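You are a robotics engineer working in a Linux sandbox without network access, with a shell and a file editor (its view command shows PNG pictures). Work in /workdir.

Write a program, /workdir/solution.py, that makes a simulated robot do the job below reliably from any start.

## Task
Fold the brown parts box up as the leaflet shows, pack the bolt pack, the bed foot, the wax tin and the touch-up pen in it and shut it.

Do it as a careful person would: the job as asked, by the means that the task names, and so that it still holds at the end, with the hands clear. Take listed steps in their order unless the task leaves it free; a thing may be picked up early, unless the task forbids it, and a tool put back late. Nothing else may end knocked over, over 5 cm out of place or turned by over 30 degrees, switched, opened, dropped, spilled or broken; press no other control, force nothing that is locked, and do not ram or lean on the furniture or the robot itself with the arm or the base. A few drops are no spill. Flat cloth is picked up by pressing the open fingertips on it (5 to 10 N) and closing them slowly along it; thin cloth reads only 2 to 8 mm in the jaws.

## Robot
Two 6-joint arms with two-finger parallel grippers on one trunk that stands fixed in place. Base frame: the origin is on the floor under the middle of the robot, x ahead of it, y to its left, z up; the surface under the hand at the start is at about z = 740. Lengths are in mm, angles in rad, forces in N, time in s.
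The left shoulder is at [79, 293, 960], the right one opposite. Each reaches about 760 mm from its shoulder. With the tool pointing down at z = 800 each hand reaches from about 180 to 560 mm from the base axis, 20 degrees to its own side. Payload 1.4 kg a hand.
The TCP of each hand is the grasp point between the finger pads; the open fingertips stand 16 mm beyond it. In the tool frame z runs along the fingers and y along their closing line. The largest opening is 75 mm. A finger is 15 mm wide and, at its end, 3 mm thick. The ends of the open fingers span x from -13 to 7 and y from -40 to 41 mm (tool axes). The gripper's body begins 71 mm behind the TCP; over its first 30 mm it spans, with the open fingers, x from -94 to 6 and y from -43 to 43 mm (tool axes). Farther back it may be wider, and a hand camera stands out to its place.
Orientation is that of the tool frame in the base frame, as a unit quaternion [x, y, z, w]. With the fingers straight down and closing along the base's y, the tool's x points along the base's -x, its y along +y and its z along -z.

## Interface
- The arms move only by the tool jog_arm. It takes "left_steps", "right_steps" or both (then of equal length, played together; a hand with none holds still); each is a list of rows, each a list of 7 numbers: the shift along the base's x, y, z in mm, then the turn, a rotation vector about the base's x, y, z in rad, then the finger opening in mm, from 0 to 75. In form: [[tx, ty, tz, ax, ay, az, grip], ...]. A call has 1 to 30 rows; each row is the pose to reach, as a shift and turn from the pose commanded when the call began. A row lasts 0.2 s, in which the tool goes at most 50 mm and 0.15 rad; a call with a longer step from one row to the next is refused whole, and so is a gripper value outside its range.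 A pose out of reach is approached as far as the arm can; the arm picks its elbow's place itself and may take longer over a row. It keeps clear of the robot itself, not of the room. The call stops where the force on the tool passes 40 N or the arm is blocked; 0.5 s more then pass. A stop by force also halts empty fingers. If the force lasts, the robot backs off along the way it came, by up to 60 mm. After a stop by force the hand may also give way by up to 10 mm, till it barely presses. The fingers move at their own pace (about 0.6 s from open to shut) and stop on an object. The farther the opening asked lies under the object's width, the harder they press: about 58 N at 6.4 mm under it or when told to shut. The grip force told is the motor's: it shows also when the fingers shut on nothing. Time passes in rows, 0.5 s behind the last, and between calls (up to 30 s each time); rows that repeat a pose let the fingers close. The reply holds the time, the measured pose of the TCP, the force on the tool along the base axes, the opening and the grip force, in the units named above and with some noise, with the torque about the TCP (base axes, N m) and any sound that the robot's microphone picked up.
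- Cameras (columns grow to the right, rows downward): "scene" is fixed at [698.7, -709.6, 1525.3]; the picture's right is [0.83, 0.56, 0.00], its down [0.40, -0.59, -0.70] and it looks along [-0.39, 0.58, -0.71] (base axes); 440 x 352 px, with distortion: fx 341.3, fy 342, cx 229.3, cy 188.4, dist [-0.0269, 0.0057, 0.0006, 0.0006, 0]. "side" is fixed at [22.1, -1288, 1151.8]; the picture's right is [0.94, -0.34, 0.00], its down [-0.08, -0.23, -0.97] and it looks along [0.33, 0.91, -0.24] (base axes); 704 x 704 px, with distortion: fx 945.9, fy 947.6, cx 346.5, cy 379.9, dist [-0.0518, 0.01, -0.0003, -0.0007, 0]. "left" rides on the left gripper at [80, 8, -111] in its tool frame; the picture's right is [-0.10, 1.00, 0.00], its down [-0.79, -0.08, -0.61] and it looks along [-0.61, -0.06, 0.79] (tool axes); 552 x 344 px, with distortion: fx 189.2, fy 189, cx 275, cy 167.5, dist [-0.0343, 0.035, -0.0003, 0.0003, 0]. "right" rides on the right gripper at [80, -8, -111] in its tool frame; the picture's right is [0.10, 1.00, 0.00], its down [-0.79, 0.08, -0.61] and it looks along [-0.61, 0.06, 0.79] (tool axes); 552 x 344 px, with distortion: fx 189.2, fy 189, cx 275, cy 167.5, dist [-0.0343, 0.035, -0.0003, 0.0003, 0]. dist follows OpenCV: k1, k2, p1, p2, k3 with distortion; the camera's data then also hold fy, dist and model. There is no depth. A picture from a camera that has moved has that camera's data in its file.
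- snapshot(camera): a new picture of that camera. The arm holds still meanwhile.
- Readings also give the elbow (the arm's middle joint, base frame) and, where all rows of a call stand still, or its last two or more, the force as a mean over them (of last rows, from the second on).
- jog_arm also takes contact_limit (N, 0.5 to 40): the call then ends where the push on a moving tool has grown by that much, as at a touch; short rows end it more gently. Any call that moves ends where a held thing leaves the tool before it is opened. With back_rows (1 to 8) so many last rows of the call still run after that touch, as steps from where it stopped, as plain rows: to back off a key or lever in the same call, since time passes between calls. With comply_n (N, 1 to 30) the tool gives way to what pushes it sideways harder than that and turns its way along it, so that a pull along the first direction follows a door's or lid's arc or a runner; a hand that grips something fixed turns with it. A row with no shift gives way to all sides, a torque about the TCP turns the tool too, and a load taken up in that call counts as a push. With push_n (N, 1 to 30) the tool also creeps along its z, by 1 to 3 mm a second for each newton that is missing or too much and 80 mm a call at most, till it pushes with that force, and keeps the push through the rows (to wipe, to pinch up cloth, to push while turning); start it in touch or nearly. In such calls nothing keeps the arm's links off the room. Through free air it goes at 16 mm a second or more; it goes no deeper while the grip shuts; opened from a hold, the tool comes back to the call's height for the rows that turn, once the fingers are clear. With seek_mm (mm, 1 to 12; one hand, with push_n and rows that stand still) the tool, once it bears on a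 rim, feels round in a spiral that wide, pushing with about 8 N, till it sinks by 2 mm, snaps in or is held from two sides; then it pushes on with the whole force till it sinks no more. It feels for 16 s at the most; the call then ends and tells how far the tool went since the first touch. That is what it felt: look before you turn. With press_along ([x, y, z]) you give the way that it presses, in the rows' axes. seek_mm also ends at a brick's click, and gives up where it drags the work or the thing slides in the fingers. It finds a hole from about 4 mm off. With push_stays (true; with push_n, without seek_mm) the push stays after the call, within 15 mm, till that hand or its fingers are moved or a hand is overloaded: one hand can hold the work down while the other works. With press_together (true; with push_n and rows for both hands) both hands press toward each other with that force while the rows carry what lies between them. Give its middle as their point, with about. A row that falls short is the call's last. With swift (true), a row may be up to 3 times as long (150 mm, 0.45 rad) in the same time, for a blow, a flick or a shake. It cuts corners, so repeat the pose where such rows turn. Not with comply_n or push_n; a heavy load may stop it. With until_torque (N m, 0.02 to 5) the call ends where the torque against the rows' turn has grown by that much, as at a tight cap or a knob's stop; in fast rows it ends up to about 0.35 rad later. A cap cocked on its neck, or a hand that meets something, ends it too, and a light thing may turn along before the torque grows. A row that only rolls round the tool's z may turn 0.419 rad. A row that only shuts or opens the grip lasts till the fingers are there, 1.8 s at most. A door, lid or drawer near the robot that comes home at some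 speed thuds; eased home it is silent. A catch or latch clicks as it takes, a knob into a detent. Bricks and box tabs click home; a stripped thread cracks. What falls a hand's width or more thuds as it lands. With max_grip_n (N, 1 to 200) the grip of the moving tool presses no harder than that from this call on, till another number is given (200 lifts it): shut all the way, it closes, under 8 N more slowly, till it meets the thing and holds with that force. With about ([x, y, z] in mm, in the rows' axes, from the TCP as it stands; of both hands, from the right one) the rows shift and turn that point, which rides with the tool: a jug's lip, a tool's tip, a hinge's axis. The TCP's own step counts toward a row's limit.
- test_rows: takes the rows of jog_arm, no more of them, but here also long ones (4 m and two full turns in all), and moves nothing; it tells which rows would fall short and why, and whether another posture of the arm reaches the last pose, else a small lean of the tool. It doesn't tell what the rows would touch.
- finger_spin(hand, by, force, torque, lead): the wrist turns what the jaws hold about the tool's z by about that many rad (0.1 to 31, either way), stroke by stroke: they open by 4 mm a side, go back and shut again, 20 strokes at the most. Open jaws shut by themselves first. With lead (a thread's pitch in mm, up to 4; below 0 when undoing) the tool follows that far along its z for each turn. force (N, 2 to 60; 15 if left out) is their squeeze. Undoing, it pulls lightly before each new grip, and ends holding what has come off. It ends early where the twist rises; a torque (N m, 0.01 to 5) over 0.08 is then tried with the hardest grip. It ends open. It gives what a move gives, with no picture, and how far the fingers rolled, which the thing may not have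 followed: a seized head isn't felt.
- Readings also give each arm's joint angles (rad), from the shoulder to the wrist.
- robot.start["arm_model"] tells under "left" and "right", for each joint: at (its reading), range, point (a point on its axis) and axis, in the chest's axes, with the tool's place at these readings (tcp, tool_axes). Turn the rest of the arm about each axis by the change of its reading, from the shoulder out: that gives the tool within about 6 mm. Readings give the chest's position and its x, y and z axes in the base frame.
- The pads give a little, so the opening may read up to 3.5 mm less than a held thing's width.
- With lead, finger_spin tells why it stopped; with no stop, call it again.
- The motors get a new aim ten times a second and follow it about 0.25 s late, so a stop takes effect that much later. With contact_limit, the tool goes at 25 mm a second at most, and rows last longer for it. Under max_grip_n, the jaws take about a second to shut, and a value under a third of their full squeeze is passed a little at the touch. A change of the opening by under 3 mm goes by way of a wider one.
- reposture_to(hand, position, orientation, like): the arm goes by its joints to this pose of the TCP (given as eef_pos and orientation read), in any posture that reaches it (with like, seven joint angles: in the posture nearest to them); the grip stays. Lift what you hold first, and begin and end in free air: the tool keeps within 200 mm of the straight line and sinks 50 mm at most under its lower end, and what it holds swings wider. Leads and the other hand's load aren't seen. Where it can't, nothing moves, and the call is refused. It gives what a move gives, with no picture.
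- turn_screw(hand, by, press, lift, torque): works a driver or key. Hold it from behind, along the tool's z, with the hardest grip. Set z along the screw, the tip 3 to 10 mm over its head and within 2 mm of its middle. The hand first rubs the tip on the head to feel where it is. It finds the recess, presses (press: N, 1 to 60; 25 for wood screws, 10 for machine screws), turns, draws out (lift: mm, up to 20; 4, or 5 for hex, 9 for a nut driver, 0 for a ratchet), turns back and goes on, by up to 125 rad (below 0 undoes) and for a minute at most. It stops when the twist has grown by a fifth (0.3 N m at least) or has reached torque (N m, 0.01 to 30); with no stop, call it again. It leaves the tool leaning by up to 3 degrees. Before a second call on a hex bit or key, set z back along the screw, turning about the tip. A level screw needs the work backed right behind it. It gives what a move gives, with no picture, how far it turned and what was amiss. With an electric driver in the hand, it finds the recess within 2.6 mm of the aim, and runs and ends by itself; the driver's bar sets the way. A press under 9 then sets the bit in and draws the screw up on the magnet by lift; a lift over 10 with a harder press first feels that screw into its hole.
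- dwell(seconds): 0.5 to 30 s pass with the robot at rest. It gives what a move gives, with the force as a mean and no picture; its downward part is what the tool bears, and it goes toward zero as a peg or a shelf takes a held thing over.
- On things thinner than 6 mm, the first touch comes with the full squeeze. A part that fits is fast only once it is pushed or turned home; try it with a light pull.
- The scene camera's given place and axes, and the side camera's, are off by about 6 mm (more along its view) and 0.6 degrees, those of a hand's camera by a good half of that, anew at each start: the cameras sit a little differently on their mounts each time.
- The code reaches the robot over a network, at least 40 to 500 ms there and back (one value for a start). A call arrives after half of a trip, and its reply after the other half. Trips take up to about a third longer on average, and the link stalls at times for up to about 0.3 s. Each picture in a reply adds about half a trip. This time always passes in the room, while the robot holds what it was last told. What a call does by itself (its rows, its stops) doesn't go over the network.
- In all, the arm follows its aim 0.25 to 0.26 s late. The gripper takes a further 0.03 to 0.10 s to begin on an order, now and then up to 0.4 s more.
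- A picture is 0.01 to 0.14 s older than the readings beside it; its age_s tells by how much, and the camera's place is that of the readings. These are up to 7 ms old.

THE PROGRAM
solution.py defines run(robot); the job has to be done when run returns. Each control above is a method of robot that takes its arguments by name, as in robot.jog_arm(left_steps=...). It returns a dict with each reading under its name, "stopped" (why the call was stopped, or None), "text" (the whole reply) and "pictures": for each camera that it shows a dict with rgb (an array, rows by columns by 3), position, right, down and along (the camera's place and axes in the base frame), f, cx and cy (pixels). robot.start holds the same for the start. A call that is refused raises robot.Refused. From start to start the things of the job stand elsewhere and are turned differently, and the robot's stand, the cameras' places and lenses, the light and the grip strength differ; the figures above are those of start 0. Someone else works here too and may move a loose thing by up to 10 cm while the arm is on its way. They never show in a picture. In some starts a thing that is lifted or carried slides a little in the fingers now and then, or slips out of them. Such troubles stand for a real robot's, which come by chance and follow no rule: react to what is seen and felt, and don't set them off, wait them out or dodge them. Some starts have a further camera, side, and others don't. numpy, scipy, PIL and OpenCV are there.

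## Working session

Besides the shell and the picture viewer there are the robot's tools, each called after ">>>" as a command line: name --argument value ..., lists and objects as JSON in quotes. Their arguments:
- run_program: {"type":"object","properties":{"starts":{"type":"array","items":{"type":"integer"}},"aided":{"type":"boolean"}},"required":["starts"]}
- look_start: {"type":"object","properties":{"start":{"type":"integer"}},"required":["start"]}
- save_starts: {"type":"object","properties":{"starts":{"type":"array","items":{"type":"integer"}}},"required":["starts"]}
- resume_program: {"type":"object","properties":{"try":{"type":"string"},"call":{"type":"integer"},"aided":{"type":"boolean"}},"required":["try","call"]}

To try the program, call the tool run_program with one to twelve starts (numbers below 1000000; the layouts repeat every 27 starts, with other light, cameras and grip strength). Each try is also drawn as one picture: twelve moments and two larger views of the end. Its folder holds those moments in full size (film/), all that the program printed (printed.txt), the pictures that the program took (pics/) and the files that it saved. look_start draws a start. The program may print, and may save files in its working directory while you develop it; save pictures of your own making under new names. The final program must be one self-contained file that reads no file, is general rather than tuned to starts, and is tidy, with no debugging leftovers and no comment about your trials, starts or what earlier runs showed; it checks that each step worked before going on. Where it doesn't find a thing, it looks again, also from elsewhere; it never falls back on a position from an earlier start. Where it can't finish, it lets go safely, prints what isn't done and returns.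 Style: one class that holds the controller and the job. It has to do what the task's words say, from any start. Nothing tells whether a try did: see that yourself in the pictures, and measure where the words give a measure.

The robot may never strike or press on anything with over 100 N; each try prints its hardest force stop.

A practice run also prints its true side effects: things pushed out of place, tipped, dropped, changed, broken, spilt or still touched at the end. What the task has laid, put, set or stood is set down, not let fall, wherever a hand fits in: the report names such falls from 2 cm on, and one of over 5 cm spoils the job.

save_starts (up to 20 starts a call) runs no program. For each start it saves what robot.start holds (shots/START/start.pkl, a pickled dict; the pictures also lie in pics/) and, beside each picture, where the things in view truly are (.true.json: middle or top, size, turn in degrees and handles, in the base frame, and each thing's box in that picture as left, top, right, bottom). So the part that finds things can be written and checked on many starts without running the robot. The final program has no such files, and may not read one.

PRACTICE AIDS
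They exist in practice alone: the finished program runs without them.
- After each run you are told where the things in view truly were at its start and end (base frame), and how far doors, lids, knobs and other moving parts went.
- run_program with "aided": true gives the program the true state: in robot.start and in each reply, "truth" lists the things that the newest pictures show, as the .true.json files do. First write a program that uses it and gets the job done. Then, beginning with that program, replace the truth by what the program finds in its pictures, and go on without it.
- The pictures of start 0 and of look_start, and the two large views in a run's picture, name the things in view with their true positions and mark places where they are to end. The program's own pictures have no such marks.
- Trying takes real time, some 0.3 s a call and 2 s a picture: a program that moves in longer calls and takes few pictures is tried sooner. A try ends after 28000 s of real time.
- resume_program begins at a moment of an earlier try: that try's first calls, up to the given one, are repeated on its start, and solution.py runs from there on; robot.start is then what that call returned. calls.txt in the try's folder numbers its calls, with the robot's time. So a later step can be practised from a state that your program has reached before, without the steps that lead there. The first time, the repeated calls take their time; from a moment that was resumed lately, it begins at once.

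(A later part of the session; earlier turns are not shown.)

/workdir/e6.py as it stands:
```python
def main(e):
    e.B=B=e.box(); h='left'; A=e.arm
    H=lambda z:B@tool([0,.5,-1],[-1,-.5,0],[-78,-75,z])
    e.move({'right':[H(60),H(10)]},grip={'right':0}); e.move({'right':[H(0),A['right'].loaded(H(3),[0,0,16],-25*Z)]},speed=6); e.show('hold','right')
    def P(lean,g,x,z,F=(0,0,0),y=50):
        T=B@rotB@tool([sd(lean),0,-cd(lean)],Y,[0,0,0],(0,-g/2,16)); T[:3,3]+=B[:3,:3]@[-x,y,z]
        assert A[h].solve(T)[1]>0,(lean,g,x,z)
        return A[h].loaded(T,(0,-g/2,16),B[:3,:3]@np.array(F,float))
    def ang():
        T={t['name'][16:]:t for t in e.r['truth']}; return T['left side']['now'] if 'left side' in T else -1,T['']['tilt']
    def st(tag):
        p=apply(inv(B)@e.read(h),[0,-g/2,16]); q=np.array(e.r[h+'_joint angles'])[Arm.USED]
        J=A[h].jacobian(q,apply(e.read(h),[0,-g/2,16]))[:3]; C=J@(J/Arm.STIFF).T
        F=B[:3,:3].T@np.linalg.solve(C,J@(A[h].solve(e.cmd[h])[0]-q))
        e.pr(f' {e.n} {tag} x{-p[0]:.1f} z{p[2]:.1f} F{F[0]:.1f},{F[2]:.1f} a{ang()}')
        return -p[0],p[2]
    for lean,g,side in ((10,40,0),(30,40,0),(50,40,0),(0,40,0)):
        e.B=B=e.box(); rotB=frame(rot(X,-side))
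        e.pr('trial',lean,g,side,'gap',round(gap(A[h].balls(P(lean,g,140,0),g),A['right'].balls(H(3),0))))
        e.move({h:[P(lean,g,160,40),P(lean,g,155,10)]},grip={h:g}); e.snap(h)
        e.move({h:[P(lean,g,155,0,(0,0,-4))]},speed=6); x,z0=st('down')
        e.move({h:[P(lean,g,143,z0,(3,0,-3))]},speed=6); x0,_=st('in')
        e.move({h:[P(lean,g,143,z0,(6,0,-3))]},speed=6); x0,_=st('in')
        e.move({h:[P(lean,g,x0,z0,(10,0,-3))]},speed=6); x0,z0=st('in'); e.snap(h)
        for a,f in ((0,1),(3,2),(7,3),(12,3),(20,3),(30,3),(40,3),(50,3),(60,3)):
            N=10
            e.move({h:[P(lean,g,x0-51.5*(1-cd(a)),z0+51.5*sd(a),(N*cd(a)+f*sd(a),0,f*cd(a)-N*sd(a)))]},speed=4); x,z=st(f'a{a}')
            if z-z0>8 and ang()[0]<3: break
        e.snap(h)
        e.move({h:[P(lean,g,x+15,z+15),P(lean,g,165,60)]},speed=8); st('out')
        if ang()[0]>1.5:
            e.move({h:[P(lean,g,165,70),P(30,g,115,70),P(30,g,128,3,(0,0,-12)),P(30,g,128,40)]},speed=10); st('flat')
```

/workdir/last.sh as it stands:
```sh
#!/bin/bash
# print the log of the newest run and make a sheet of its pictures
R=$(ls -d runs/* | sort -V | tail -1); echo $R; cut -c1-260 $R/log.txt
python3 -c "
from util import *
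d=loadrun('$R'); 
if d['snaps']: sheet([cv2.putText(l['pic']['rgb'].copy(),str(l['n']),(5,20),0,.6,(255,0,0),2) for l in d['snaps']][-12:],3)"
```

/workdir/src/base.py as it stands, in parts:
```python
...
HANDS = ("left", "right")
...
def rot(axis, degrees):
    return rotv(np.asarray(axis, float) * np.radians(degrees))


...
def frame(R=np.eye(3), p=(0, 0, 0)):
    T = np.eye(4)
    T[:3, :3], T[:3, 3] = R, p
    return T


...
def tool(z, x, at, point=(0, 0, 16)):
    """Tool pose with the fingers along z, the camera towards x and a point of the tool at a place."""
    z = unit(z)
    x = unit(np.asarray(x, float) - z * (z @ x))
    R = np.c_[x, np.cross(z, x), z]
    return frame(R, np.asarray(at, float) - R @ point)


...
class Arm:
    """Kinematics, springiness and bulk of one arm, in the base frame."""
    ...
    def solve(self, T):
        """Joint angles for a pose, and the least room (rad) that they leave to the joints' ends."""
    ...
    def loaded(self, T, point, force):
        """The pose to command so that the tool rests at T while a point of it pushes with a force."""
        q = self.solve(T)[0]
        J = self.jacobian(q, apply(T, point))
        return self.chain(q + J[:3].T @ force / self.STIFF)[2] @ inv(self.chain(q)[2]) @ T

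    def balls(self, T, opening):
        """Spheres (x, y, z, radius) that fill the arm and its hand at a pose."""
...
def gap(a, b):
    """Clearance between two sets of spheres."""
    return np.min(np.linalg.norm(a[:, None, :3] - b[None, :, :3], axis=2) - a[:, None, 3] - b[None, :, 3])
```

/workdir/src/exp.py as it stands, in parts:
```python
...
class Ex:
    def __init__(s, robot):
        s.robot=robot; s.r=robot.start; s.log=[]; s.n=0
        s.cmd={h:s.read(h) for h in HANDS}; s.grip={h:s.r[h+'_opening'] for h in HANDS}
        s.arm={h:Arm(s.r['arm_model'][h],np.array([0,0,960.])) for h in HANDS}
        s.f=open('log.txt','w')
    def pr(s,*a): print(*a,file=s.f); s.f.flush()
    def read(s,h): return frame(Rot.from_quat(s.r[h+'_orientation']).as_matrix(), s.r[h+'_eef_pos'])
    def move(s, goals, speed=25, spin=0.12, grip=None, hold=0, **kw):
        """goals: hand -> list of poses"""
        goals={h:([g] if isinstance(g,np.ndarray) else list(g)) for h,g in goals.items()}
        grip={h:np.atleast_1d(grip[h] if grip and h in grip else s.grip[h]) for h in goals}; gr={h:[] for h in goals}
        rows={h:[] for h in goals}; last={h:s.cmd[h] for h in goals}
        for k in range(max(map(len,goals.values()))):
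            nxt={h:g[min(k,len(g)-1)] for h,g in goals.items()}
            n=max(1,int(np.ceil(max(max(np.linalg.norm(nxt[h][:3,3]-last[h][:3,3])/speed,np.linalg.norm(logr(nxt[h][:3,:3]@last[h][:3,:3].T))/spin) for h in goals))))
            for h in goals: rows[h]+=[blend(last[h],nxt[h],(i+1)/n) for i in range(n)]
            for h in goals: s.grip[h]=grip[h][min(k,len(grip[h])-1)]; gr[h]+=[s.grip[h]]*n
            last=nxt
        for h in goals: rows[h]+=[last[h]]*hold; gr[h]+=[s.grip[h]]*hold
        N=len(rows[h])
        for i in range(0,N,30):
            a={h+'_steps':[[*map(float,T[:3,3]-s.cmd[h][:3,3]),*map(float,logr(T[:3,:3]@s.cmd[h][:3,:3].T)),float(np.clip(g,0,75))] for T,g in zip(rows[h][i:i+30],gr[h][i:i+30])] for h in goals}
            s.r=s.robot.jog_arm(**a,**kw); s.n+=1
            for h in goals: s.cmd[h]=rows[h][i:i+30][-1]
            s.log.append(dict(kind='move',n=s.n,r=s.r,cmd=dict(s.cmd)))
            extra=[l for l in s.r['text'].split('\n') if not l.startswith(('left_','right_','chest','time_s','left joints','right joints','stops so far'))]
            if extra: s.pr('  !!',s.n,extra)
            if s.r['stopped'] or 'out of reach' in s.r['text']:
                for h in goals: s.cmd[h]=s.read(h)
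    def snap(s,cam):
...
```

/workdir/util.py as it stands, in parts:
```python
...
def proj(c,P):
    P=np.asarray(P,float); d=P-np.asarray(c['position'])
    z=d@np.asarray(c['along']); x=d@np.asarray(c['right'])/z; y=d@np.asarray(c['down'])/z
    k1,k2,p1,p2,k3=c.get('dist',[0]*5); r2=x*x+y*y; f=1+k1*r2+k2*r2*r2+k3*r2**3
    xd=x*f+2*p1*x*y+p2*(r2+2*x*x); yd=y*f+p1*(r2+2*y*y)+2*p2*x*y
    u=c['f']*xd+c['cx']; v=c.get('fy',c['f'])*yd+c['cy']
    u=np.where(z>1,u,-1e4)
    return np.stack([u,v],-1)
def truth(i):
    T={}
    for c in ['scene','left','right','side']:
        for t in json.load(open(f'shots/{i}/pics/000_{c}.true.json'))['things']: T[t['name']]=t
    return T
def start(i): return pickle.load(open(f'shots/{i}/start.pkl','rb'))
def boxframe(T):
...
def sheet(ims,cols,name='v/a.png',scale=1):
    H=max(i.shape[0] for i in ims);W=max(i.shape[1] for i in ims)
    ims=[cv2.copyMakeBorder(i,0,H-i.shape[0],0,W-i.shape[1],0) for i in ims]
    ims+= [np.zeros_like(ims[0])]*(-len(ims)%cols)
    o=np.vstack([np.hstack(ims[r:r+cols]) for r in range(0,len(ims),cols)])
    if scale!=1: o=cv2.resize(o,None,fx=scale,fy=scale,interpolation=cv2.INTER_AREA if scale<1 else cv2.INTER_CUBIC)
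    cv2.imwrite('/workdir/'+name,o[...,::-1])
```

>>> run_program --starts '[13]' --aided true

```text
start 13: the program crashed; ended at 27 s after 11 calls; force stops 0; side effects: parts box is still touched; picture: runs/014_start13/film.png
truly, at the start (base frame, mm): brown parts box middle [497.0, -41.0, 741.0], turned -26.0 degrees; bolt pack middle [521.0, -368.0, 751.0], turned -1.0 degrees; brown parts box inside top [498.0, -39.0, 743.0], turned -26.0 degrees; bed foot middle [401.0, -446.0, 751.0], turned -60.0 degrees; wax tin middle [371.0, 194.0, 750.0], turned -58.0 degrees; touch-up pen middle [371.0, 299.0, 749.0], turned 131.0 degrees; brown parts box left side middle [392.0, 11.0, 741.0], turned to 0.0 degrees (shut 90.0, open 0.0); brown parts box left front ear middle [338.0, -99.0, 741.0], turned to -0.0 degrees (shut 90.0, open 0.0); brown parts box left back ear middle [446.0, 120.0, 741.0], turned to 0.0 degrees (shut 90.0, open 0.0); brown parts box inner wall middle [417.0, -202.0, 741.0], turned to 0.0 degrees (shut 90.0, open 0.0); brown parts box wall top middle [430.0, -176.0, 741.0], turned to -0.0 degrees (shut 90.0, open 0.0); brown parts box front wall middle [443.0, -150.0, 741.0], turned to -0.0 degrees (shut 90.0, open 0.0); brown parts box back wall middle [551.0, 69.0, 741.0], turned to -0.0 degrees (shut 90.0, open 0.0); brown parts box right front ear middle [547.0, -202.0, 741.0], turned to -0.0 degrees (shut 90.0, open 0.0); brown parts box left lid wing middle [508.0, 224.0, 741.0], turned to 0.0 degrees (shut 90.0, open 0.0); brown parts box right side middle [602.0, -93.0, 741.0], turned to 0.0 degrees (shut 90.0, open 0.0)
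truly, at the end (base frame, mm): brown parts box middle [503.0, -59.0, 741.0], turned -35.0 degrees; bolt pack middle [521.0, -368.0, 751.0], turned -1.0 degrees; brown parts box inside top [504.0, -58.0, 743.0], turned -35.0 degrees; bed foot middle [401.0, -446.0, 751.0], turned -60.0 degrees; wax tin middle [371.0, 194.0, 750.0], turned -58.0 degrees; touch-up pen middle [371.0, 299.0, 749.0], turned 131.0 degrees; brown parts box left front ear middle [337.0, -92.0, 742.0], turned to 0.1 degrees (shut 90.0, open 0.0); brown parts box front wall middle [433.0, -159.0, 742.0], turned to 0.1 degrees (shut 90.0, open 0.0); brown parts box wall top middle [416.0, -183.0, 742.0], turned to -0.0 degrees (shut 90.0, open 0.0); brown parts box left side middle [407.0, 8.0, 741.0], turned to 0.1 degrees (shut 90.0, open 0.0); brown parts box back wall middle [573.0, 41.0, 742.0], turned to -0.0 degrees (shut 90.0, open 0.0); brown parts box inner wall middle [400.0, -206.0, 742.0], turned to -0.0 degrees (shut 90.0, open 0.0); brown parts box right side middle [599.0, -126.0, 742.0], turned to -0.0 degrees (shut 90.0, open 0.0); brown parts box right back ear middle [669.0, -26.0, 742.0], turned to 0.1 degrees (shut 90.0, open 0.0); brown parts box left back ear middle [477.0, 108.0, 742.0], turned to 0.0 degrees (shut 90.0, open 0.0); brown parts box right front ear middle [529.0, -226.0, 742.0], turned to 0.0 degrees (shut 90.0, open 0.0)
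truly, parts that move: brown parts box left side turns from 90 (shut) to 0 (open) degrees: 0 at the start, 0 to 0.1 on the way, 0.1 at the end; brown parts box left front ear turns from 90 (shut) to 0 (open) degrees: -0 at the start, -0 to 0.1 on the way, 0.1 at the end; brown parts box left back ear turns from 90 (shut) to 0 (open) degrees: 0 at the start, 0 to 0 on the way, 0 at the end; brown parts box inner wall turns from 90 (shut) to 0 (open) degrees: 0 at the start, 0 to 0 on the way, -0 at the end; brown parts box wall top turns from 90 (shut) to 0 (open) degrees: -0 at the start, -0 to -0 on the way, -0 at the end; brown parts box front wall turns from 90 (shut) to 0 (open) degrees: -0 at the start, -0 to 0.1 on the way, 0.1 at the end; brown parts box back wall turns from 90 (shut) to 0 (open) degrees: -0 at the start, -0 to -0 on the way, -0 at the end; brown parts box right front ear turns from 90 (shut) to 0 (open) degrees: -0 at the start, -0 to -0 on the way, 0 at the end
Traceback (most recent call last):
  File "solution.py", line 208, in run
    try: main(e)
         ~~~~^^^
  File "solution.py", line 241, in main
    e.move({h:[P(lean,g,x+15,z+15),P(lean,g,165,60)]},speed=8); st('out')
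               ~^^^^^^^^^^^^^^^^^^
  File "solution.py", line 218, in P
    assert A[h].solve(T)[1]>0,(lean,g,x,z)
           ^^^^^^^^^^^^^^^^^^
AssertionError: (10, 40, np.float64(-8.770849230913477), np.float64(87.07989995861593))
```

```bash
cd /workdir && ./last.sh
```

```text
runs/014_start13
2 hold r tip [-83 -79 5] lag [29 80 63] [19 -2 -0] F [1 1 27] g 0.0 35 box ('[0 -0 1]', -26, 0) 
trial 10 40 0 gap 29
 5 down x162.3 z-1.7 F0.7,-4.2 a(0.1, 90)
 6 in x139.5 z-1.0 F2.6,-2.7 a(0.1, 90)
 7 in x136.7 z-0.7 F5.3,-2.5 a(0.0, 90)
 8 in x58.7 z26.0 F0.2,0.3 a(0.0, 90)
 10 a0 x-23.8 z72.1 F0.6,-0.7 a(0.1, 90)
```

```bash
cd /workdir && cat cal1.py | head -70; python3 -c "
from util import *
s=open('cal1.py').read()
import re
exec([l for l in s.split('\n') if l.startswith('half')][0])
im=np.full((900,1400,3),255,np.uint8)
h=np.array(half,float)
for sg in (1,-1):
    p=np.c_[500+2.2*h[:,1],450+2.2*sg*h[:,0]]
    cv2.polylines(im,[p.round().astype(np.int32)],False,(0,0,0),1)
cv2.imwrite('v/b.png',im[100:800])
"
```

```text
from util import *
half=[(0,-201.7),(31,-201.7),(35,-204.7),(67,-204.7),(71,-201.7),(86.5,-201.7),(89.5,-154.3),(93,-147.4),(95,-151.8),(132,-151.8),(141.5,-133),(141.5,-93.2),(143,-93.2),(143,93.2),(141.5,93.2),(141.5,131),(132,150.4),(95,150.4),(87,153),(104,161.5),(118,177),(130.5,199),(130.5,307),(87,323),(87,330.7),(82,330.7),(71.5,372.7),(0,372.7)]
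poly=np.array(half+[(-x,y) for x,y in half[-2:0:-1]])
def samples(poly,step=6):
    P=[];D=[]
    for a,b in zip(poly,np.roll(poly,-1,0)):
        L=np.linalg.norm(b-a)
        if L<12: continue
        for s in np.linspace(4,L-4,int(L/step)): P.append(a+(b-a)*s/L);D.append((b-a)/L)
    return np.array(P),np.array(D)
SP,SD=samples(poly)
def camT(c): return frame(Rot.from_matrix(np.array([c['right'],c['down'],c['along']]).T).as_matrix(),c['position'])
def pj(c,T,P):
    return proj(dict(c,position=T[:3,3],right=T[:3,0],down=T[:3,1],along=T[:3,2]),P)
def fit(c,B,T=None):
    if T is None: T=camT(c)
    im=cv2.GaussianBlur(c['rgb'].astype(np.float32),(0,0),.7); f=(im[...,0]-im[...,2])/(im.sum(2)+10)
    dark=cv2.dilate(cv2.morphologyEx(((im.max(2)<95)&(f<.17)).astype(np.uint8),cv2.MORPH_OPEN,np.ones((4,4))),np.ones((9,9)))
    H,W=f.shape
    for L in (22,14,8,5,3,3):
        N=np.c_[SD[:,1],-SD[:,0]]; cb=apply(inv(B),T[:3,3]); face=((cb[:2]-SP)*N).sum(1)>0
        Pb=np.c_[SP,np.where(face,0.5,3)]
        P=apply(B,Pb);Q=apply(B,Pb+np.c_[SD,0*SD[:,0]])
        u=pj(c,T,P);t=unit(pj(c,T,Q)-u+1e-9);n=np.c_[-t[:,1],t[:,0]]
        ok=(u[:,0]>4)&(u[:,0]<W-5)&(u[:,1]>4)&(u[:,1]<H-5)
        s=np.arange(-L-1.5,L+1.6,.25);g=(u[:,None]+s[None,:,None]*n[:,None]).astype(np.float32)
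        pr=cv2.remap(f,g[...,0],g[...,1],cv2.INTER_LINEAR,borderMode=cv2.BORDER_REPLICATE);dk=cv2.remap(dark,g[...,0],g[...,1],cv2.INTER_NEAREST)
        e=(pr[:,:-12]-pr[:,12:])*(1-dk[:,6:-6]);k=e.argmax(1);i=np.arange(len(k))
        ok&=(e[i,k]>.06)&(k>0)&(k<e.shape[1]-1)&(dk[:,len(s)//2]==0)
        tgt=u+n*s[6:-6][k][:,None]
        def res(x): return ((pj(c,T@frame(rotv(x[:3]/200),x[3:]),P[ok])-tgt[ok])*n[ok]).sum(1)
        r=least_squares(lambda x:np.r_[res(x),x*.03],np.zeros(6),loss='cauchy',f_scale=max(.5,L/6)); rs=res(r.x); T=T@frame(rotv(r.x[:3]/200),r.x[3:])
    return T,ok.sum(),np.median(abs(rs)),(P[ok],tgt[ok],n[ok])
if __name__=='__main__':
    d=loadrun(5); o,R=boxframe(truth(11)); B=frame(R,o)
    Xg,Yg=np.meshgrid(np.arange(-160,160,1/3),np.arange(-215,385,1/3),indexing='ij');G=apply(B,np.stack([Xg,Yg,0*Xg+3],-1))
    acc=0;wa=0;out=[]
    for l in d['snaps'][8:]:
        c=l['pic'];h=l['cam'];T,n,m,obs=fit(c,B);Tr=readpose(l['r'],h);M=inv(Tr)@camT(c);Tt=T@inv(M)
        print(h[0],n,round(m,2),'tcp err',np.round(Tt[:3,3]-Tr[:3,3],1),'rot',np.round(np.degrees(logr(Tt[:3,:3]@Tr[:3,:3].T)),1),'tool',np.round(np.degrees(logr(Tr[:3,:3].T@Tt[:3,:3])),1),np.round(Tr[:3,:3].T@(Tt[:3,3]-Tr[:3,3]),1))
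        out.append((h,l['r'],{k:v for k,v in c.items() if k!='rgb'},T,M,obs,m))
        if m<.5:
            uv=pj(c,T,G).astype(np.float32);im=cv2.remap(c['rgb'],uv[...,0],uv[...,1],cv2.INTER_CUBIC).astype(np.float32)
            good=cv2.erode(cv2.morphologyEx((c['rgb'].max(2)>105).astype(np.uint8),cv2.MORPH_CLOSE,np.ones((7,7))),np.ones((9,9)),borderValue=0)
            w=cv2.remap(good,uv[...,0],uv[...,1],0)*(T[2,3]-740)**3/np.linalg.norm(G-T[:3,3],axis=-1)**6
            acc=acc+im*w[...,None];wa=wa+w
    im=(acc/(wa[...,None]+1e-30)).astype(np.uint8); np.save('templ.npy',im)
    for x,y in poly: cv2.circle(im,(int((y+215)*3),int((x+160)*3)),2,(255,0,0),-1)
    sheet([im],1); pickle.dump(out,open('cal5.pkl','wb'))
```

View /workdir/v/a.png

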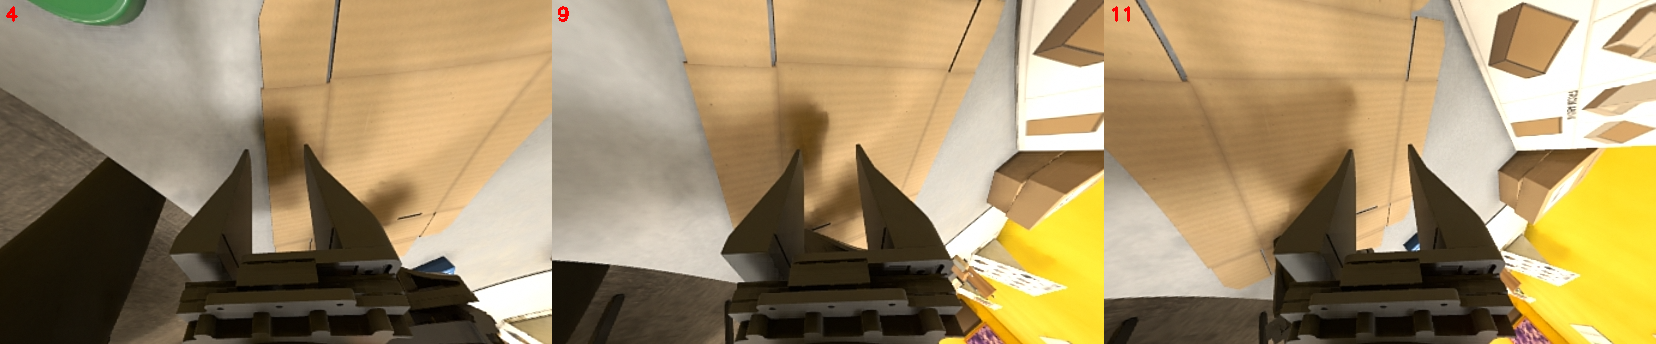

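```bash
cd /workdir && python3 -c "
from util import *
im=np.load('templ.npy'); print(im.shape); sheet([im],1,scale=.8)"
```

```text
(960, 1800, 3)
```

View /workdir/v/a.png

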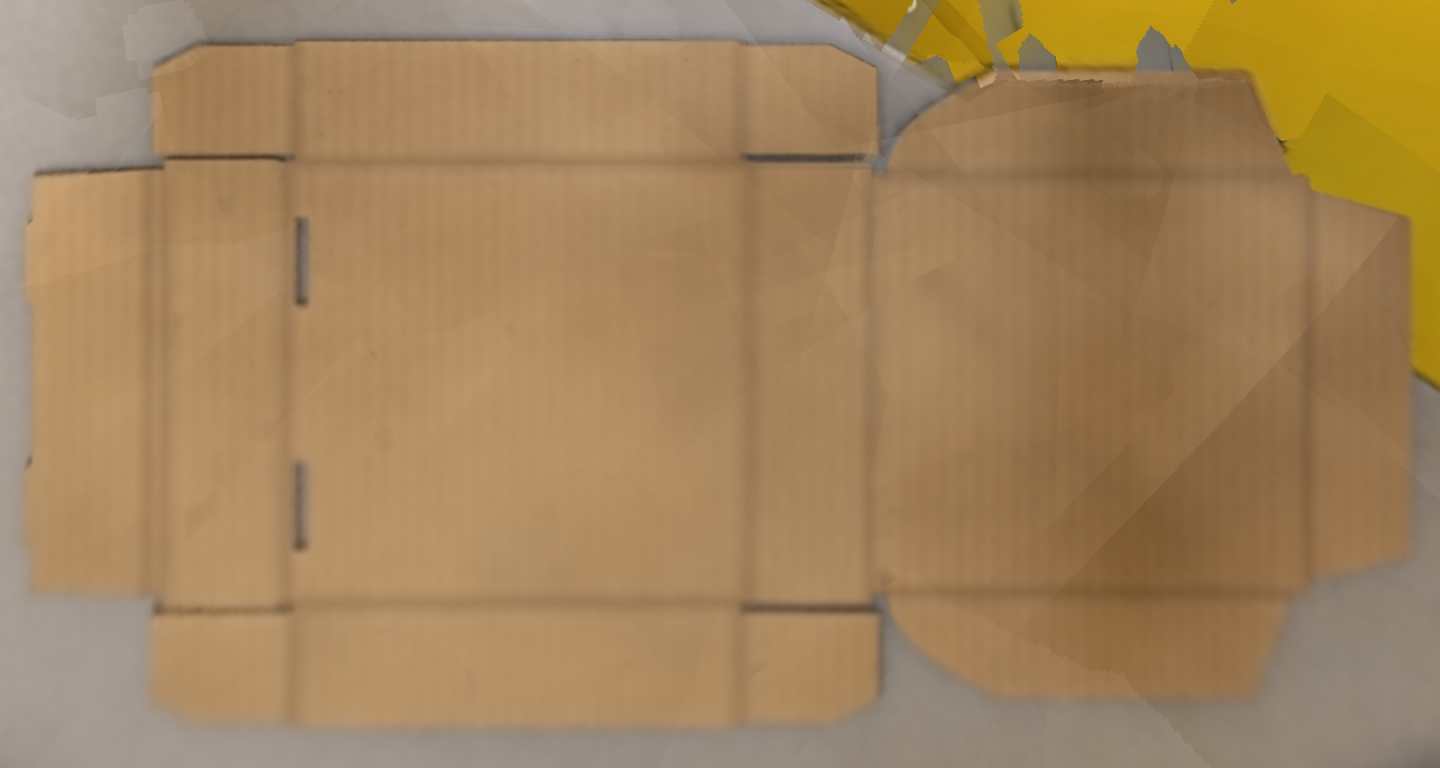

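```bash
cd /workdir && sed -i 's/\[-78,-75,z\]/[-10,-5,z]/; s/y=50):/y=0):/; s/((10,40,0),(30,40,0),(50,40,0),(0,40,0))/((10,40,10),(30,40,10),(45,40,10),(0,40,10))/; s/(10,0,-3)/(8,0,-3)/; s/N=10/N=8/' e6.py && sed -i 's/e.move({h:\[P(lean,g,x+15,z+15),/e.move({h:[P(lean,g,max(x+15,100),z+15),/' e6.py && cat src/base.py src/exp.py e6.py > solution.py
```

```text
(no output)
```

>>> run_program --starts '[13]' --aided true

```text
start 13: the program ran to its end; ended at 101 s after 66 calls; force stops 1, the hardest at 40 N; side effects: parts box is still touched; parts box left side is still touched; picture: runs/015_start13/film.png
truly, at the start (base frame, mm): brown parts box middle [497.0, -41.0, 741.0], turned -26.0 degrees; bolt pack middle [521.0, -368.0, 751.0], turned -1.0 degrees; brown parts box inside top [498.0, -39.0, 743.0], turned -26.0 degrees; bed foot middle [401.0, -446.0, 751.0], turned -60.0 degrees; wax tin middle [371.0, 194.0, 750.0], turned -58.0 degrees; touch-up pen middle [371.0, 299.0, 749.0], turned 131.0 degrees; brown parts box left side middle [392.0, 11.0, 741.0], turned to 0.0 degrees (shut 90.0, open 0.0); brown parts box left front ear middle [338.0, -99.0, 741.0], turned to -0.0 degrees (shut 90.0, open 0.0); brown parts box left back ear middle [446.0, 120.0, 741.0], turned to 0.0 degrees (shut 90.0, open 0.0); brown parts box inner wall middle [417.0, -202.0, 741.0], turned to 0.0 degrees (shut 90.0, open 0.0); brown parts box wall top middle [430.0, -176.0, 741.0], turned to -0.0 degrees (shut 90.0, open 0.0); brown parts box front wall middle [443.0, -150.0, 741.0], turned to -0.0 degrees (shut 90.0, open 0.0); brown parts box back wall middle [551.0, 69.0, 741.0], turned to -0.0 degrees (shut 90.0, open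 0.0); brown parts box right front ear middle [547.0, -202.0, 741.0], turned to -0.0 degrees (shut 90.0, open 0.0); brown parts box left lid wing middle [508.0, 224.0, 741.0], turned to 0.0 degrees (shut 90.0, open 0.0); brown parts box right side middle [602.0, -93.0, 741.0], turned to 0.0 degrees (shut 90.0, open 0.0)
truly, at the end (base frame, mm): brown parts box middle [520.0, -47.0, 741.0], turned -23.0 degrees; bolt pack middle [521.0, -368.0, 751.0], turned -1.0 degrees; brown parts box inside top [520.0, -46.0, 743.0], turned -23.0 degrees; bed foot middle [401.0, -446.0, 751.0], turned -60.0 degrees; wax tin middle [371.0, 194.0, 750.0], turned -58.0 degrees; touch-up pen middle [371.0, 299.0, 749.0], turned 131.0 degrees; brown parts box left side middle [412.0, -1.0, 742.0], turned to 0.2 degrees (shut 90.0, open 0.0); brown parts box front wall middle [471.0, -160.0, 742.0], turned to 0.0 degrees (shut 90.0, open 0.0); brown parts box left back ear middle [460.0, 111.0, 742.0], turned to 0.0 degrees (shut 90.0, open 0.0); brown parts box left front ear middle [364.0, -114.0, 742.0], turned to 0.0 degrees (shut 90.0, open 0.0); brown parts box wall top middle [460.0, -186.0, 742.0], turned to -0.0 degrees (shut 90.0, open 0.0); brown parts box back wall middle [568.0, 65.0, 741.0], turned to 0.0 degrees (shut 90.0, open 0.0); brown parts box right side middle [627.0, -93.0, 742.0], turned to 0.0 degrees (shut 90.0, open 0.0); brown parts box inner wall middle [449.0, -212.0, 742.0], turned to -0.0 degrees (shut 90.0, open 0.0); brown parts box right front ear middle [579.0, -206.0, 742.0], turned to 0.0 degrees (shut 90.0, open 0.0); brown parts box right back ear middle [675.0, 19.0, 742.0], turned to 0.5 degrees (shut 90.0, open 0.0)
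truly, parts that move: brown parts box left side turns from 90 (shut) to 0 (open) degrees: 0 at the start, 0 to 0.5 on the way, 0.2 at the end; brown parts box left front ear turns from 90 (shut) to 0 (open) degrees: -0 at the start, -0 to -0 on the way, 0 at the end; brown parts box left back ear turns from 90 (shut) to 0 (open) degrees: 0 at the start, 0 to 0 on the way, 0 at the end; brown parts box inner wall turns from 90 (shut) to 0 (open) degrees: 0 at the start, 0 to 0 on the way, -0 at the end; brown parts box wall top turns from 90 (shut) to 0 (open) degrees: -0 at the start, -0 to -0 on the way, -0 at the end; brown parts box front wall turns from 90 (shut) to 0 (open) degrees: -0 at the start, -0 to -0 on the way, 0 at the end; brown parts box back wall turns from 90 (shut) to 0 (open) degrees: -0 at the start, -0 to -0 on the way, 0 at the end; brown parts box right front ear turns from 90 (shut) to 0 (open) degrees: -0 at the start, -0 to -0 on the way, 0 at the end
```

```bash
cd /workdir && ./last.sh
```

```text
runs/015_start13
2 hold r tip [-14 -9 4] lag [38 88 90] [20 -5 -1] F [-1 -0 25] g 0.0 35 box ('[0 -0 1]', -26, 0) 
trial 10 40 10 gap -5
 5 down x161.3 z-0.1 F0.8,-5.0 a(0.0, 90)
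 6 in x139.7 z0.8 F2.7,-3.1 a(0.0, 90)
 7 in x138.3 z1.2 F5.5,-3.0 a(0.0, 90)
 8 in x137.0 z1.9 F8.2,-3.8 a(0.0, 90)
  !! 10 ['left hand out of reach, approached as far as the arm can: row 4 (row 4: the arm would meet the other arm; short by 4.0 mm and 0.0 rad)']
 10 a0 x136.8 z1.9 F-0.1,-0.0 a(0.0, 90)
  !! 11 ['left hand out of reach, approached as far as the arm can: row 1 (row 1: the arm would meet the other arm; short by 3.0 mm and 0.017 rad)']
 11 a3 x136.8 z1.8 F-0.0,-0.1 a(0.0, 90)
  !! 12 ['left hand out of reach, approached as far as the arm can: row 1 (row 1: the arm would meet the other arm; short by 4.0 mm and 0.017 rad)']
 12 a7 x136.7 z1.8 F-0.0,-0.1 a(0.0, 90)
  !! 13 ['left hand out of reach, approached as far as the arm can: row 1 (row 1: the arm would meet the other arm; short by 4.0 mm and 0.017 rad)']
 13 a12 x136.7 z1.8 F-0.0,-0.1 a(0.0, 90)
  !! 14 ['left hand out of reach, approached as far as the arm can: row 1 (row 1: the arm would meet the other arm; short by 5.0 mm and 0.017 rad)']
 14 a20 x136.7 z1.8 F-0.0,-0.1 a(0.0, 90)
  !! 15 ['left hand out of reach, approached as far as the arm can: row 1 (row 1: the arm would meet the other arm; short by 4.0 mm and 0.017 rad)']
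 15 a30 x136.7 z1.8 F-0.0,-0.1 a(0.0, 90)
  !! 16 ['left hand out of reach, approached as far as the arm can: row 1 (row 1: the arm would meet the other arm; short by 4.0 mm and 0.017 rad)']
 16 a40 x136.7 z1.8 F-0.0,-0.1 a(0.0, 90)
  !! 17 ['left hand out of reach, approached as far as the arm can: row 1 (row 1: the arm would meet the other arm; short by 4.0 mm and 0.0 rad)']
 17 a50 x136.6 z1.8 F0.0,-0.1 a(0.0, 90)
  !! 18 ['left hand out of reach, approached as far as the arm can: row 1 (row 1: the arm would meet the other arm; short by 4.0 mm and 0.0 rad)']
 18 a60 x136.6 z1.8 F0.0,-0.1 a(0.0, 90)
 20 out x95.3 z88.3 F-9.0,0.5 a(0.5, 90)
trial 30 40 10 gap 14
 23 down x101.2 z21.6 F-18.9,10.3 a(0.5, 90)
 24 in x68.0 z49.8 F-29.0,19.4 a(0.5, 90)
 25 in x44.2 z71.7 F-34.3,19.8 a(0.5, 90)
  !! 26 ['left hand out of reach, approached as far as the arm can: row 4 (row 4: the arm would meet the other arm; short by 5.0 mm and 0.0 rad)']
 26 in x28.4 z75.6 F0.1,-0.0 a(0.5, 90)
  !! 28 ['left hand out of reach, approached as far as the arm can: row 1 (row 1: the arm would meet the other arm; short by 3.0 mm and 0.0 rad)']
 28 a0 x27.4 z76.6 F0.0,0.0 a(0.5, 90)
  !! 29 ['left hand out of reach, approached as far as the arm can: row 2 (row 2: the arm would meet the other arm; short by 7.0 mm and 0.017 rad)']
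 29 a3 x26.8 z76.9 F0.0,-0.1 a(0.5, 90)
  !! 30 ['left hand out of reach, approached as far as the arm can: row 1 (row 1: the arm would meet the other arm; short by 4.0 mm and 0.0 rad)']
 30 a7 x26.8 z77.0 F-0.0,-0.0 a(0.5, 90)
  !! 31 ['left hand out of reach, approached as far as the arm can: row 1 (row 1: the arm would meet the other arm; short by 4.0 mm and 0.0 rad)']
 31 a12 x26.7 z77.0 F0.1,-0.1 a(0.5, 90)
  !! 32 ['left hand out of reach, approached as far as the arm can: row 1 (row 1: the arm would meet the other arm; short by 4.0 mm and 0.0 rad)']
 32 a20 x26.6 z77.0 F0.2,-0.2 a(0.5, 90)
  !! 33 ['left hand out of reach, approached as far as the arm can: row 1 (row 1: the arm would meet the other arm; short by 4.0 mm and 0.0 rad)']
 33 a30 x26.6 z77.0 F0.2,-0.2 a(0.5, 90)
  !! 34 ['left hand out of reach, approached as far as the arm can: row 1 (row 1: the arm would meet the other arm; short by 4.0 mm and 0.017 rad)']
 34 a40 x26.5 z77.0 F0.3,-0.2 a(0.5, 90)
  !! 35 ['left hand out of reach, approached as far as the arm can: row 1 (row 1: the arm would meet the other arm; short by 4.0 mm and 0.017 rad)']
 35 a50 x26.5 z77.0 F-0.3,0.2 a(0.5, 90)
  !! 36 ['left hand out of reach, approached as far as the arm can: row 1 (row 1: the arm would meet the other arm; short by 3.0 mm and 0.017 rad)']
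 36 a60 x26.4 z77.1 F-0.3,0.2 a(0.5, 90)
 38 out x160.3 z57.1 F-3.8,5.3 a(0.5, 90)
trial 45 40 10 gap 35
 41 down x156.5 z0.2 F1.8,-6.0 a(0.5, 90)
  !! 42 ['stopped in row 6 (left hand): the force on the tool passed its limit at 40 N (the readings are from after the stop); the commanded pose is now the measured one']
 42 in x152.8 z2.2 F-0.2,0.2 a(0.5, 90)
 43 in x123.6 z15.2 F1.1,-0.8 a(0.5, 90)
 44 in x92.5 z28.3 F2.1,-1.8 a(0.5, 90)
 46 a0 x46.4 z77.8 F-0.5,0.9 a(0.5, 90)
 48 out x165.8 z56.4 F-2.9,3.5 a(0.5, 90)
trial 0 40 10 gap -7
 51 down x156.1 z2.7 F0.3,-5.2 a(-0.0, 90)
 52 in x138.8 z2.5 F2.5,-2.7 a(0.0, 90)
 53 in x126.5 z1.9 F4.0,-1.1 a(0.0, 90)
  !! 54 ['left hand out of reach, approached as far as the arm can: row 2 (row 2: the arm would meet the other arm; short by 8.0 mm and 0.017 rad)']
 54 in x120.2 z1.6 F-0.0,0.2 a(0.0, 90)
  !! 56 ['left hand out of reach, approached as far as the arm can: row 2 (row 2: the arm would meet the other arm; short by 6.0 mm and 0.017 rad)']
 56 a0 x117.9 z1.6 F-0.0,-0.0 a(0.1, 90)
  !! 57 ['left hand out of reach, approached as far as the arm can: row 1 (row 1: the arm would meet the other arm; short by 4.0 mm and 0.017 rad)']
 57 a3 x116.9 z1.6 F0.0,-0.1 a(0.1, 90)
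  !! 58 ['left hand out of reach, approached as far as the arm can: row 1 (row 1: the arm would meet the other arm; short by 4.0 mm and 0.017 rad)']
 58 a7 x116.1 z1.9 F-0.0,0.1 a(0.1, 90)
  !! 59 ['left hand out of reach, approached as far as the arm can: row 1 (row 1: the arm would meet the other arm; short by 4.0 mm and 0.017 rad)']
 59 a12 x115.7 z1.8 F0.0,0.0 a(0.1, 90)
  !! 60 ['left hand out of reach, approached as far as the arm can: row 1 (row 1: the arm would meet the other arm; short by 4.0 mm and 0.017 rad)']
 60 a20 x115.5 z1.9 F0.0,0.1 a(0.1, 90)
  !! 61 ['left hand out of reach, approached as far as the arm can: row 1 (row 1: the arm would meet the other arm; short by 4.0 mm and 0.0 rad)']
 61 a30 x115.3 z1.7 F0.1,-0.0 a(0.2, 90)
  !! 62 ['left hand out of reach, approached as far as the arm can: row 1 (row 1: the arm would meet the other arm; short by 4.0 mm and 0.0 rad)']
 62 a40 x115.2 z1.7 F0.0,-0.2 a(0.2, 90)
  !! 63 ['left hand out of reach, approached as far as the arm can: row 1 (row 1: the arm would meet the other arm; short by 4.0 mm and 0.0 rad)']
 63 a50 x115.1 z1.7 F0.0,-0.2 a(0.2, 90)
  !! 64 ['left hand out of reach, approached as far as the arm can: row 1 (row 1: the arm would meet the other arm; short by 4.0 mm and 0.0 rad)']
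 64 a60 x115.1 z1.7 F0.0,-0.2 a(0.2, 90)
  !! 66 ['left hand out of reach, approached as far as the arm can: row 1 (row 1: the arm would meet the other arm; short by 6.0 mm and 0.035 rad)']
 66 out x115.1 z1.8 F0.0,0.0 a(0.2, 90)
```

```bash
cd /workdir
python3 - <<'EOF'
import re
s=open('/workdir/src/exp.py').read()
s=s.replace("if extra: s.pr('  !!',s.n,extra)","if extra:\n                s.pr('  !!',s.n,[x.replace('hand out of reach, approached as far as the arm can','OOR')[:130] for x in extra]); s.bad+=1\n                assert s.bad<s.maxbad")
s=s.replace("s.log=[]; s.n=0","s.log=[]; s.n=0; s.bad=0; s.maxbad=5")
s=s.replace("    try: main(e)\n","    try: main(e)\n    except Exception:\n        import traceback; e.pr(traceback.format_exc()[-500:])\n")
open('/workdir/src/exp.py','w').write(s)
EOF
cat > t1.py <<'EOF'
from util import *
sd,cd=sind,cosd
st=start(13); A={h:Arm(st['arm_model'][h],np.array([0,0,960.])) for h in HANDS}
o,R=boxframe(truth(13));B=frame(R,o);h='left'
def P(lean,g,x,z,F=(0,0,0),y=0):
    T=B@rotB@tool([sd(lean),0,-cd(lean)],Y,[0,0,0],(0,-g/2,16)); T[:3,3]+=B[:3,:3]@[-x,y,z]
    return A[h].loaded(T,(0,-g/2,16),B[:3,:3]@np.array(F,float))
rotB=frame(rot(X,-10))
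for zz,xx,px in (([0,.5,-1],[-1,-.5,0],-10),([0,.5,-1],[0,-1,0],40),([0,.5,-1],[.5,-1,0],40),([0.1,.5,-1],[1,-1,0],50),([0.1,.4,-1],[1,-.7,0],50)):
    H=B@tool(zz,xx,[px,0,3]); Hc=A['right'].loaded(H,[0,0,16],-20*Z)
    print(A['right'].solve(H)[1].round(2),A['right'].solve(Hc)[1].round(2),[(round(gap(A[h].balls(P(l,40,140,0),40),A['right'].balls(H,0))),round(gap(A[h].balls(P(l,40,137,0,(8,0,1)),40),A['right'].balls(Hc,0)))) for l in (0,10,30,45)])
EOF
python3 t1.py
```

```text
0.88 0.98 [(-12, 2), (-9, 16), (11, 41), (33, 41)]
0.64 0.73 [(19, -14), (39, 6), (92, 36), (119, 52)]
0.82 0.92 [(0, -15), (23, 1), (76, 17), (96, 24)]
0.62 0.66 [(-14, -20), (7, -11), (61, 15), (75, 28)]
0.48 0.51 [(-22, -30), (2, -16), (57, 11), (69, 22)]
```

```bash
cd /workdir && sed -i 's/tool(\[0,.5,-1\],\[-1,-.5,0\],\[-10,-5,z\])/tool([0,.55,-1],[-.2,-1,0],[50,0,z])/; s/-25\*Z/-20*Z/; s/((10,40,10),(30,40,10),(45,40,10),(0,40,10))/((30,40,10),(12,40,10),(45,40,10))/; s/(8,0,-3)/(7,0,-3)/; s/N=8/N=7/' e6.py && cat src/base.py src/exp.py e6.py > solution.py
```

```text
(no output)
```

>>> run_program --starts '[13]' --aided true

```text
start 13: the program ran to its end; ended at 72 s after 35 calls; force stops 0; side effects: parts box is still touched; picture: runs/016_start13/film.png
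truly, at the start (base frame, mm): brown parts box middle [497.0, -41.0, 741.0], turned -26.0 degrees; bolt pack middle [521.0, -368.0, 751.0], turned -1.0 degrees; brown parts box inside top [498.0, -39.0, 743.0], turned -26.0 degrees; bed foot middle [401.0, -446.0, 751.0], turned -60.0 degrees; wax tin middle [371.0, 194.0, 750.0], turned -58.0 degrees; touch-up pen middle [371.0, 299.0, 749.0], turned 131.0 degrees; brown parts box left side middle [392.0, 11.0, 741.0], turned to 0.0 degrees (shut 90.0, open 0.0); brown parts box left front ear middle [338.0, -99.0, 741.0], turned to -0.0 degrees (shut 90.0, open 0.0); brown parts box left back ear middle [446.0, 120.0, 741.0], turned to 0.0 degrees (shut 90.0, open 0.0); brown parts box inner wall middle [417.0, -202.0, 741.0], turned to 0.0 degrees (shut 90.0, open 0.0); brown parts box wall top middle [430.0, -176.0, 741.0], turned to -0.0 degrees (shut 90.0, open 0.0); brown parts box front wall middle [443.0, -150.0, 741.0], turned to -0.0 degrees (shut 90.0, open 0.0); brown parts box back wall middle [551.0, 69.0, 741.0], turned to -0.0 degrees (shut 90.0, open 0.0); brown parts box right front ear middle [547.0, -202.0, 741.0], turned to -0.0 degrees (shut 90.0, open 0.0); brown parts box left lid wing middle [508.0, 224.0, 741.0], turned to 0.0 degrees (shut 90.0, open 0.0); brown parts box right side middle [602.0, -93.0, 741.0], turned to 0.0 degrees (shut 90.0, open 0.0)
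truly, at the end (base frame, mm): brown parts box middle [503.0, -43.0, 741.0], turned -26.0 degrees; bolt pack middle [521.0, -368.0, 751.0], turned -1.0 degrees; brown parts box inside top [503.0, -41.0, 743.0], turned -26.0 degrees; bed foot middle [401.0, -446.0, 751.0], turned -60.0 degrees; wax tin middle [371.0, 194.0, 750.0], turned -58.0 degrees; touch-up pen middle [371.0, 299.0, 749.0], turned 131.0 degrees; brown parts box right side middle [608.0, -94.0, 742.0], turned to 0.0 degrees (shut 90.0, open 0.0); brown parts box left side middle [397.0, 9.0, 741.0], turned to 0.0 degrees (shut 90.0, open 0.0); brown parts box front wall middle [449.0, -152.0, 742.0], turned to 0.0 degrees (shut 90.0, open 0.0); brown parts box right front ear middle [554.0, -204.0, 742.0], turned to 0.0 degrees (shut 90.0, open 0.0); brown parts box back wall middle [556.0, 67.0, 741.0], turned to 0.0 degrees (shut 90.0, open 0.0); brown parts box left back ear middle [451.0, 118.0, 742.0], turned to 0.0 degrees (shut 90.0, open 0.0); brown parts box right back ear middle [661.0, 15.0, 742.0], turned to 0.0 degrees (shut 90.0, open 0.0); brown parts box wall top middle [436.0, -178.0, 742.0], turned to -0.0 degrees (shut 90.0, open 0.0); brown parts box left front ear middle [344.0, -101.0, 742.0], turned to 0.0 degrees (shut 90.0, open 0.0); brown parts box inner wall middle [424.0, -204.0, 742.0], turned to -0.0 degrees (shut 90.0, open 0.0)
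truly, parts that move: brown parts box left side turns from 90 (shut) to 0 (open) degrees: 0 at the start, 0 to 0 on the way, 0 at the end; brown parts box left front ear turns from 90 (shut) to 0 (open) degrees: -0 at the start, -0 to 0.1 on the way, 0 at the end; brown parts box left back ear turns from 90 (shut) to 0 (open) degrees: 0 at the start, 0 to 0 on the way, 0 at the end; brown parts box inner wall turns from 90 (shut) to 0 (open) degrees: 0 at the start, 0 to 0 on the way, -0 at the end; brown parts box wall top turns from 90 (shut) to 0 (open) degrees: -0 at the start, -0 to -0 on the way, -0 at the end; brown parts box front wall turns from 90 (shut) to 0 (open) degrees: -0 at the start, -0 to -0 on the way, 0 at the end; brown parts box back wall turns from 90 (shut) to 0 (open) degrees: -0 at the start, -0 to -0 on the way, 0 at the end; brown parts box right front ear turns from 90 (shut) to 0 (open) degrees: -0 at the start, -0 to -0 on the way, 0 at the end
```

```bash
cd /workdir && ./last.sh
```

```text
runs/016_start13
2 hold r tip [48 -2 6] lag [46 70 84] [16 -9 1] F [-2 -0 21] g 0.0 35 box ('[0 -0 1]', -26, 0) 
trial 30 40 10 gap 105
 5 down x162.7 z0.3 F3.4,-8.6 a(0.0, 90)
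 6 in x139.5 z1.7 F2.3,-2.4 a(0.0, 90)
 7 in x138.4 z2.6 F5.0,-2.2 a(0.0, 90)
 8 in x137.6 z2.3 F7.9,-4.6 a(0.0, 90)
 10 a0 x136.5 z3.6 F7.2,0.6 a(0.0, 90)
 11 a3 x90.9 z39.3 F1.3,1.2 a(0.0, 90)
 13 out x165.2 z58.2 F-0.7,1.2 a(0.0, 90)
trial 12 40 10 gap 58
 16 down x160.4 z0.0 F0.8,-5.2 a(0.0, 90)
 17 in x139.1 z1.0 F2.6,-3.0 a(0.0, 90)
 18 in x137.8 z1.5 F5.5,-2.9 a(0.0, 90)
 19 in x137.2 z1.1 F7.2,-3.5 a(0.0, 90)
 21 a0 x136.5 z2.7 F7.0,0.7 a(0.0, 90)
  !! 22 ['stopped in row 2 (left hand): the arm was blocked (hand on something outside); the commanded pose is now the measured one']
 22 a3 x145.1 z1.6 F0.0,0.0 a(0.0, 90)
 23 a7 x60.3 z43.4 F-2.4,2.6 a(0.0, 90)
 25 out x155.9 z61.3 F-1.5,0.9 a(0.0, 90)
trial 45 40 10 gap 131
 28 down x154.0 z0.6 F-0.4,-3.8 a(0.0, 90)
 29 in x133.8 z4.8 F-2.0,1.1 a(-0.0, 90)
 30 in x114.3 z18.9 F-6.4,5.1 a(-0.0, 90)
 31 in x78.7 z27.9 F-4.9,3.0 a(-0.0, 90)
 33 a0 x28.5 z75.2 F-8.5,5.5 a(-0.0, 90)
 35 out x155.5 z60.7 F-8.9,7.8 a(0.0, 90)
```

```bash
cd /workdir && cat >> util.py <<'EOF'
def top(c,x=(0,900),y=(-650,650),s=4,z=740):
    Xg,Yg=np.meshgrid(np.arange(x[1],x[0],-s),np.arange(y[1],y[0],-s),indexing='ij')
    uv=proj(c,np.stack([Xg,Yg,0*Xg+z],-1)).astype(np.float32)
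    return cv2.remap(c['rgb'],uv[...,0],uv[...,1],cv2.INTER_LINEAR)
EOF
python3 -c "
from util import *
ims=[]
for i in range(27):
    im=top(start(i)['pictures']['scene'],s=4.5)
    for x in (200,400,600): cv2.line(im,(135,int((900-x)/4.5)),(153,int((900-x)/4.5)),(255,0,0))
    ims.append(cv2.putText(im,str(i),(5,20),0,.6,(255,0,0),2))
sheet(ims,6)"
```

```text
(no output)
```

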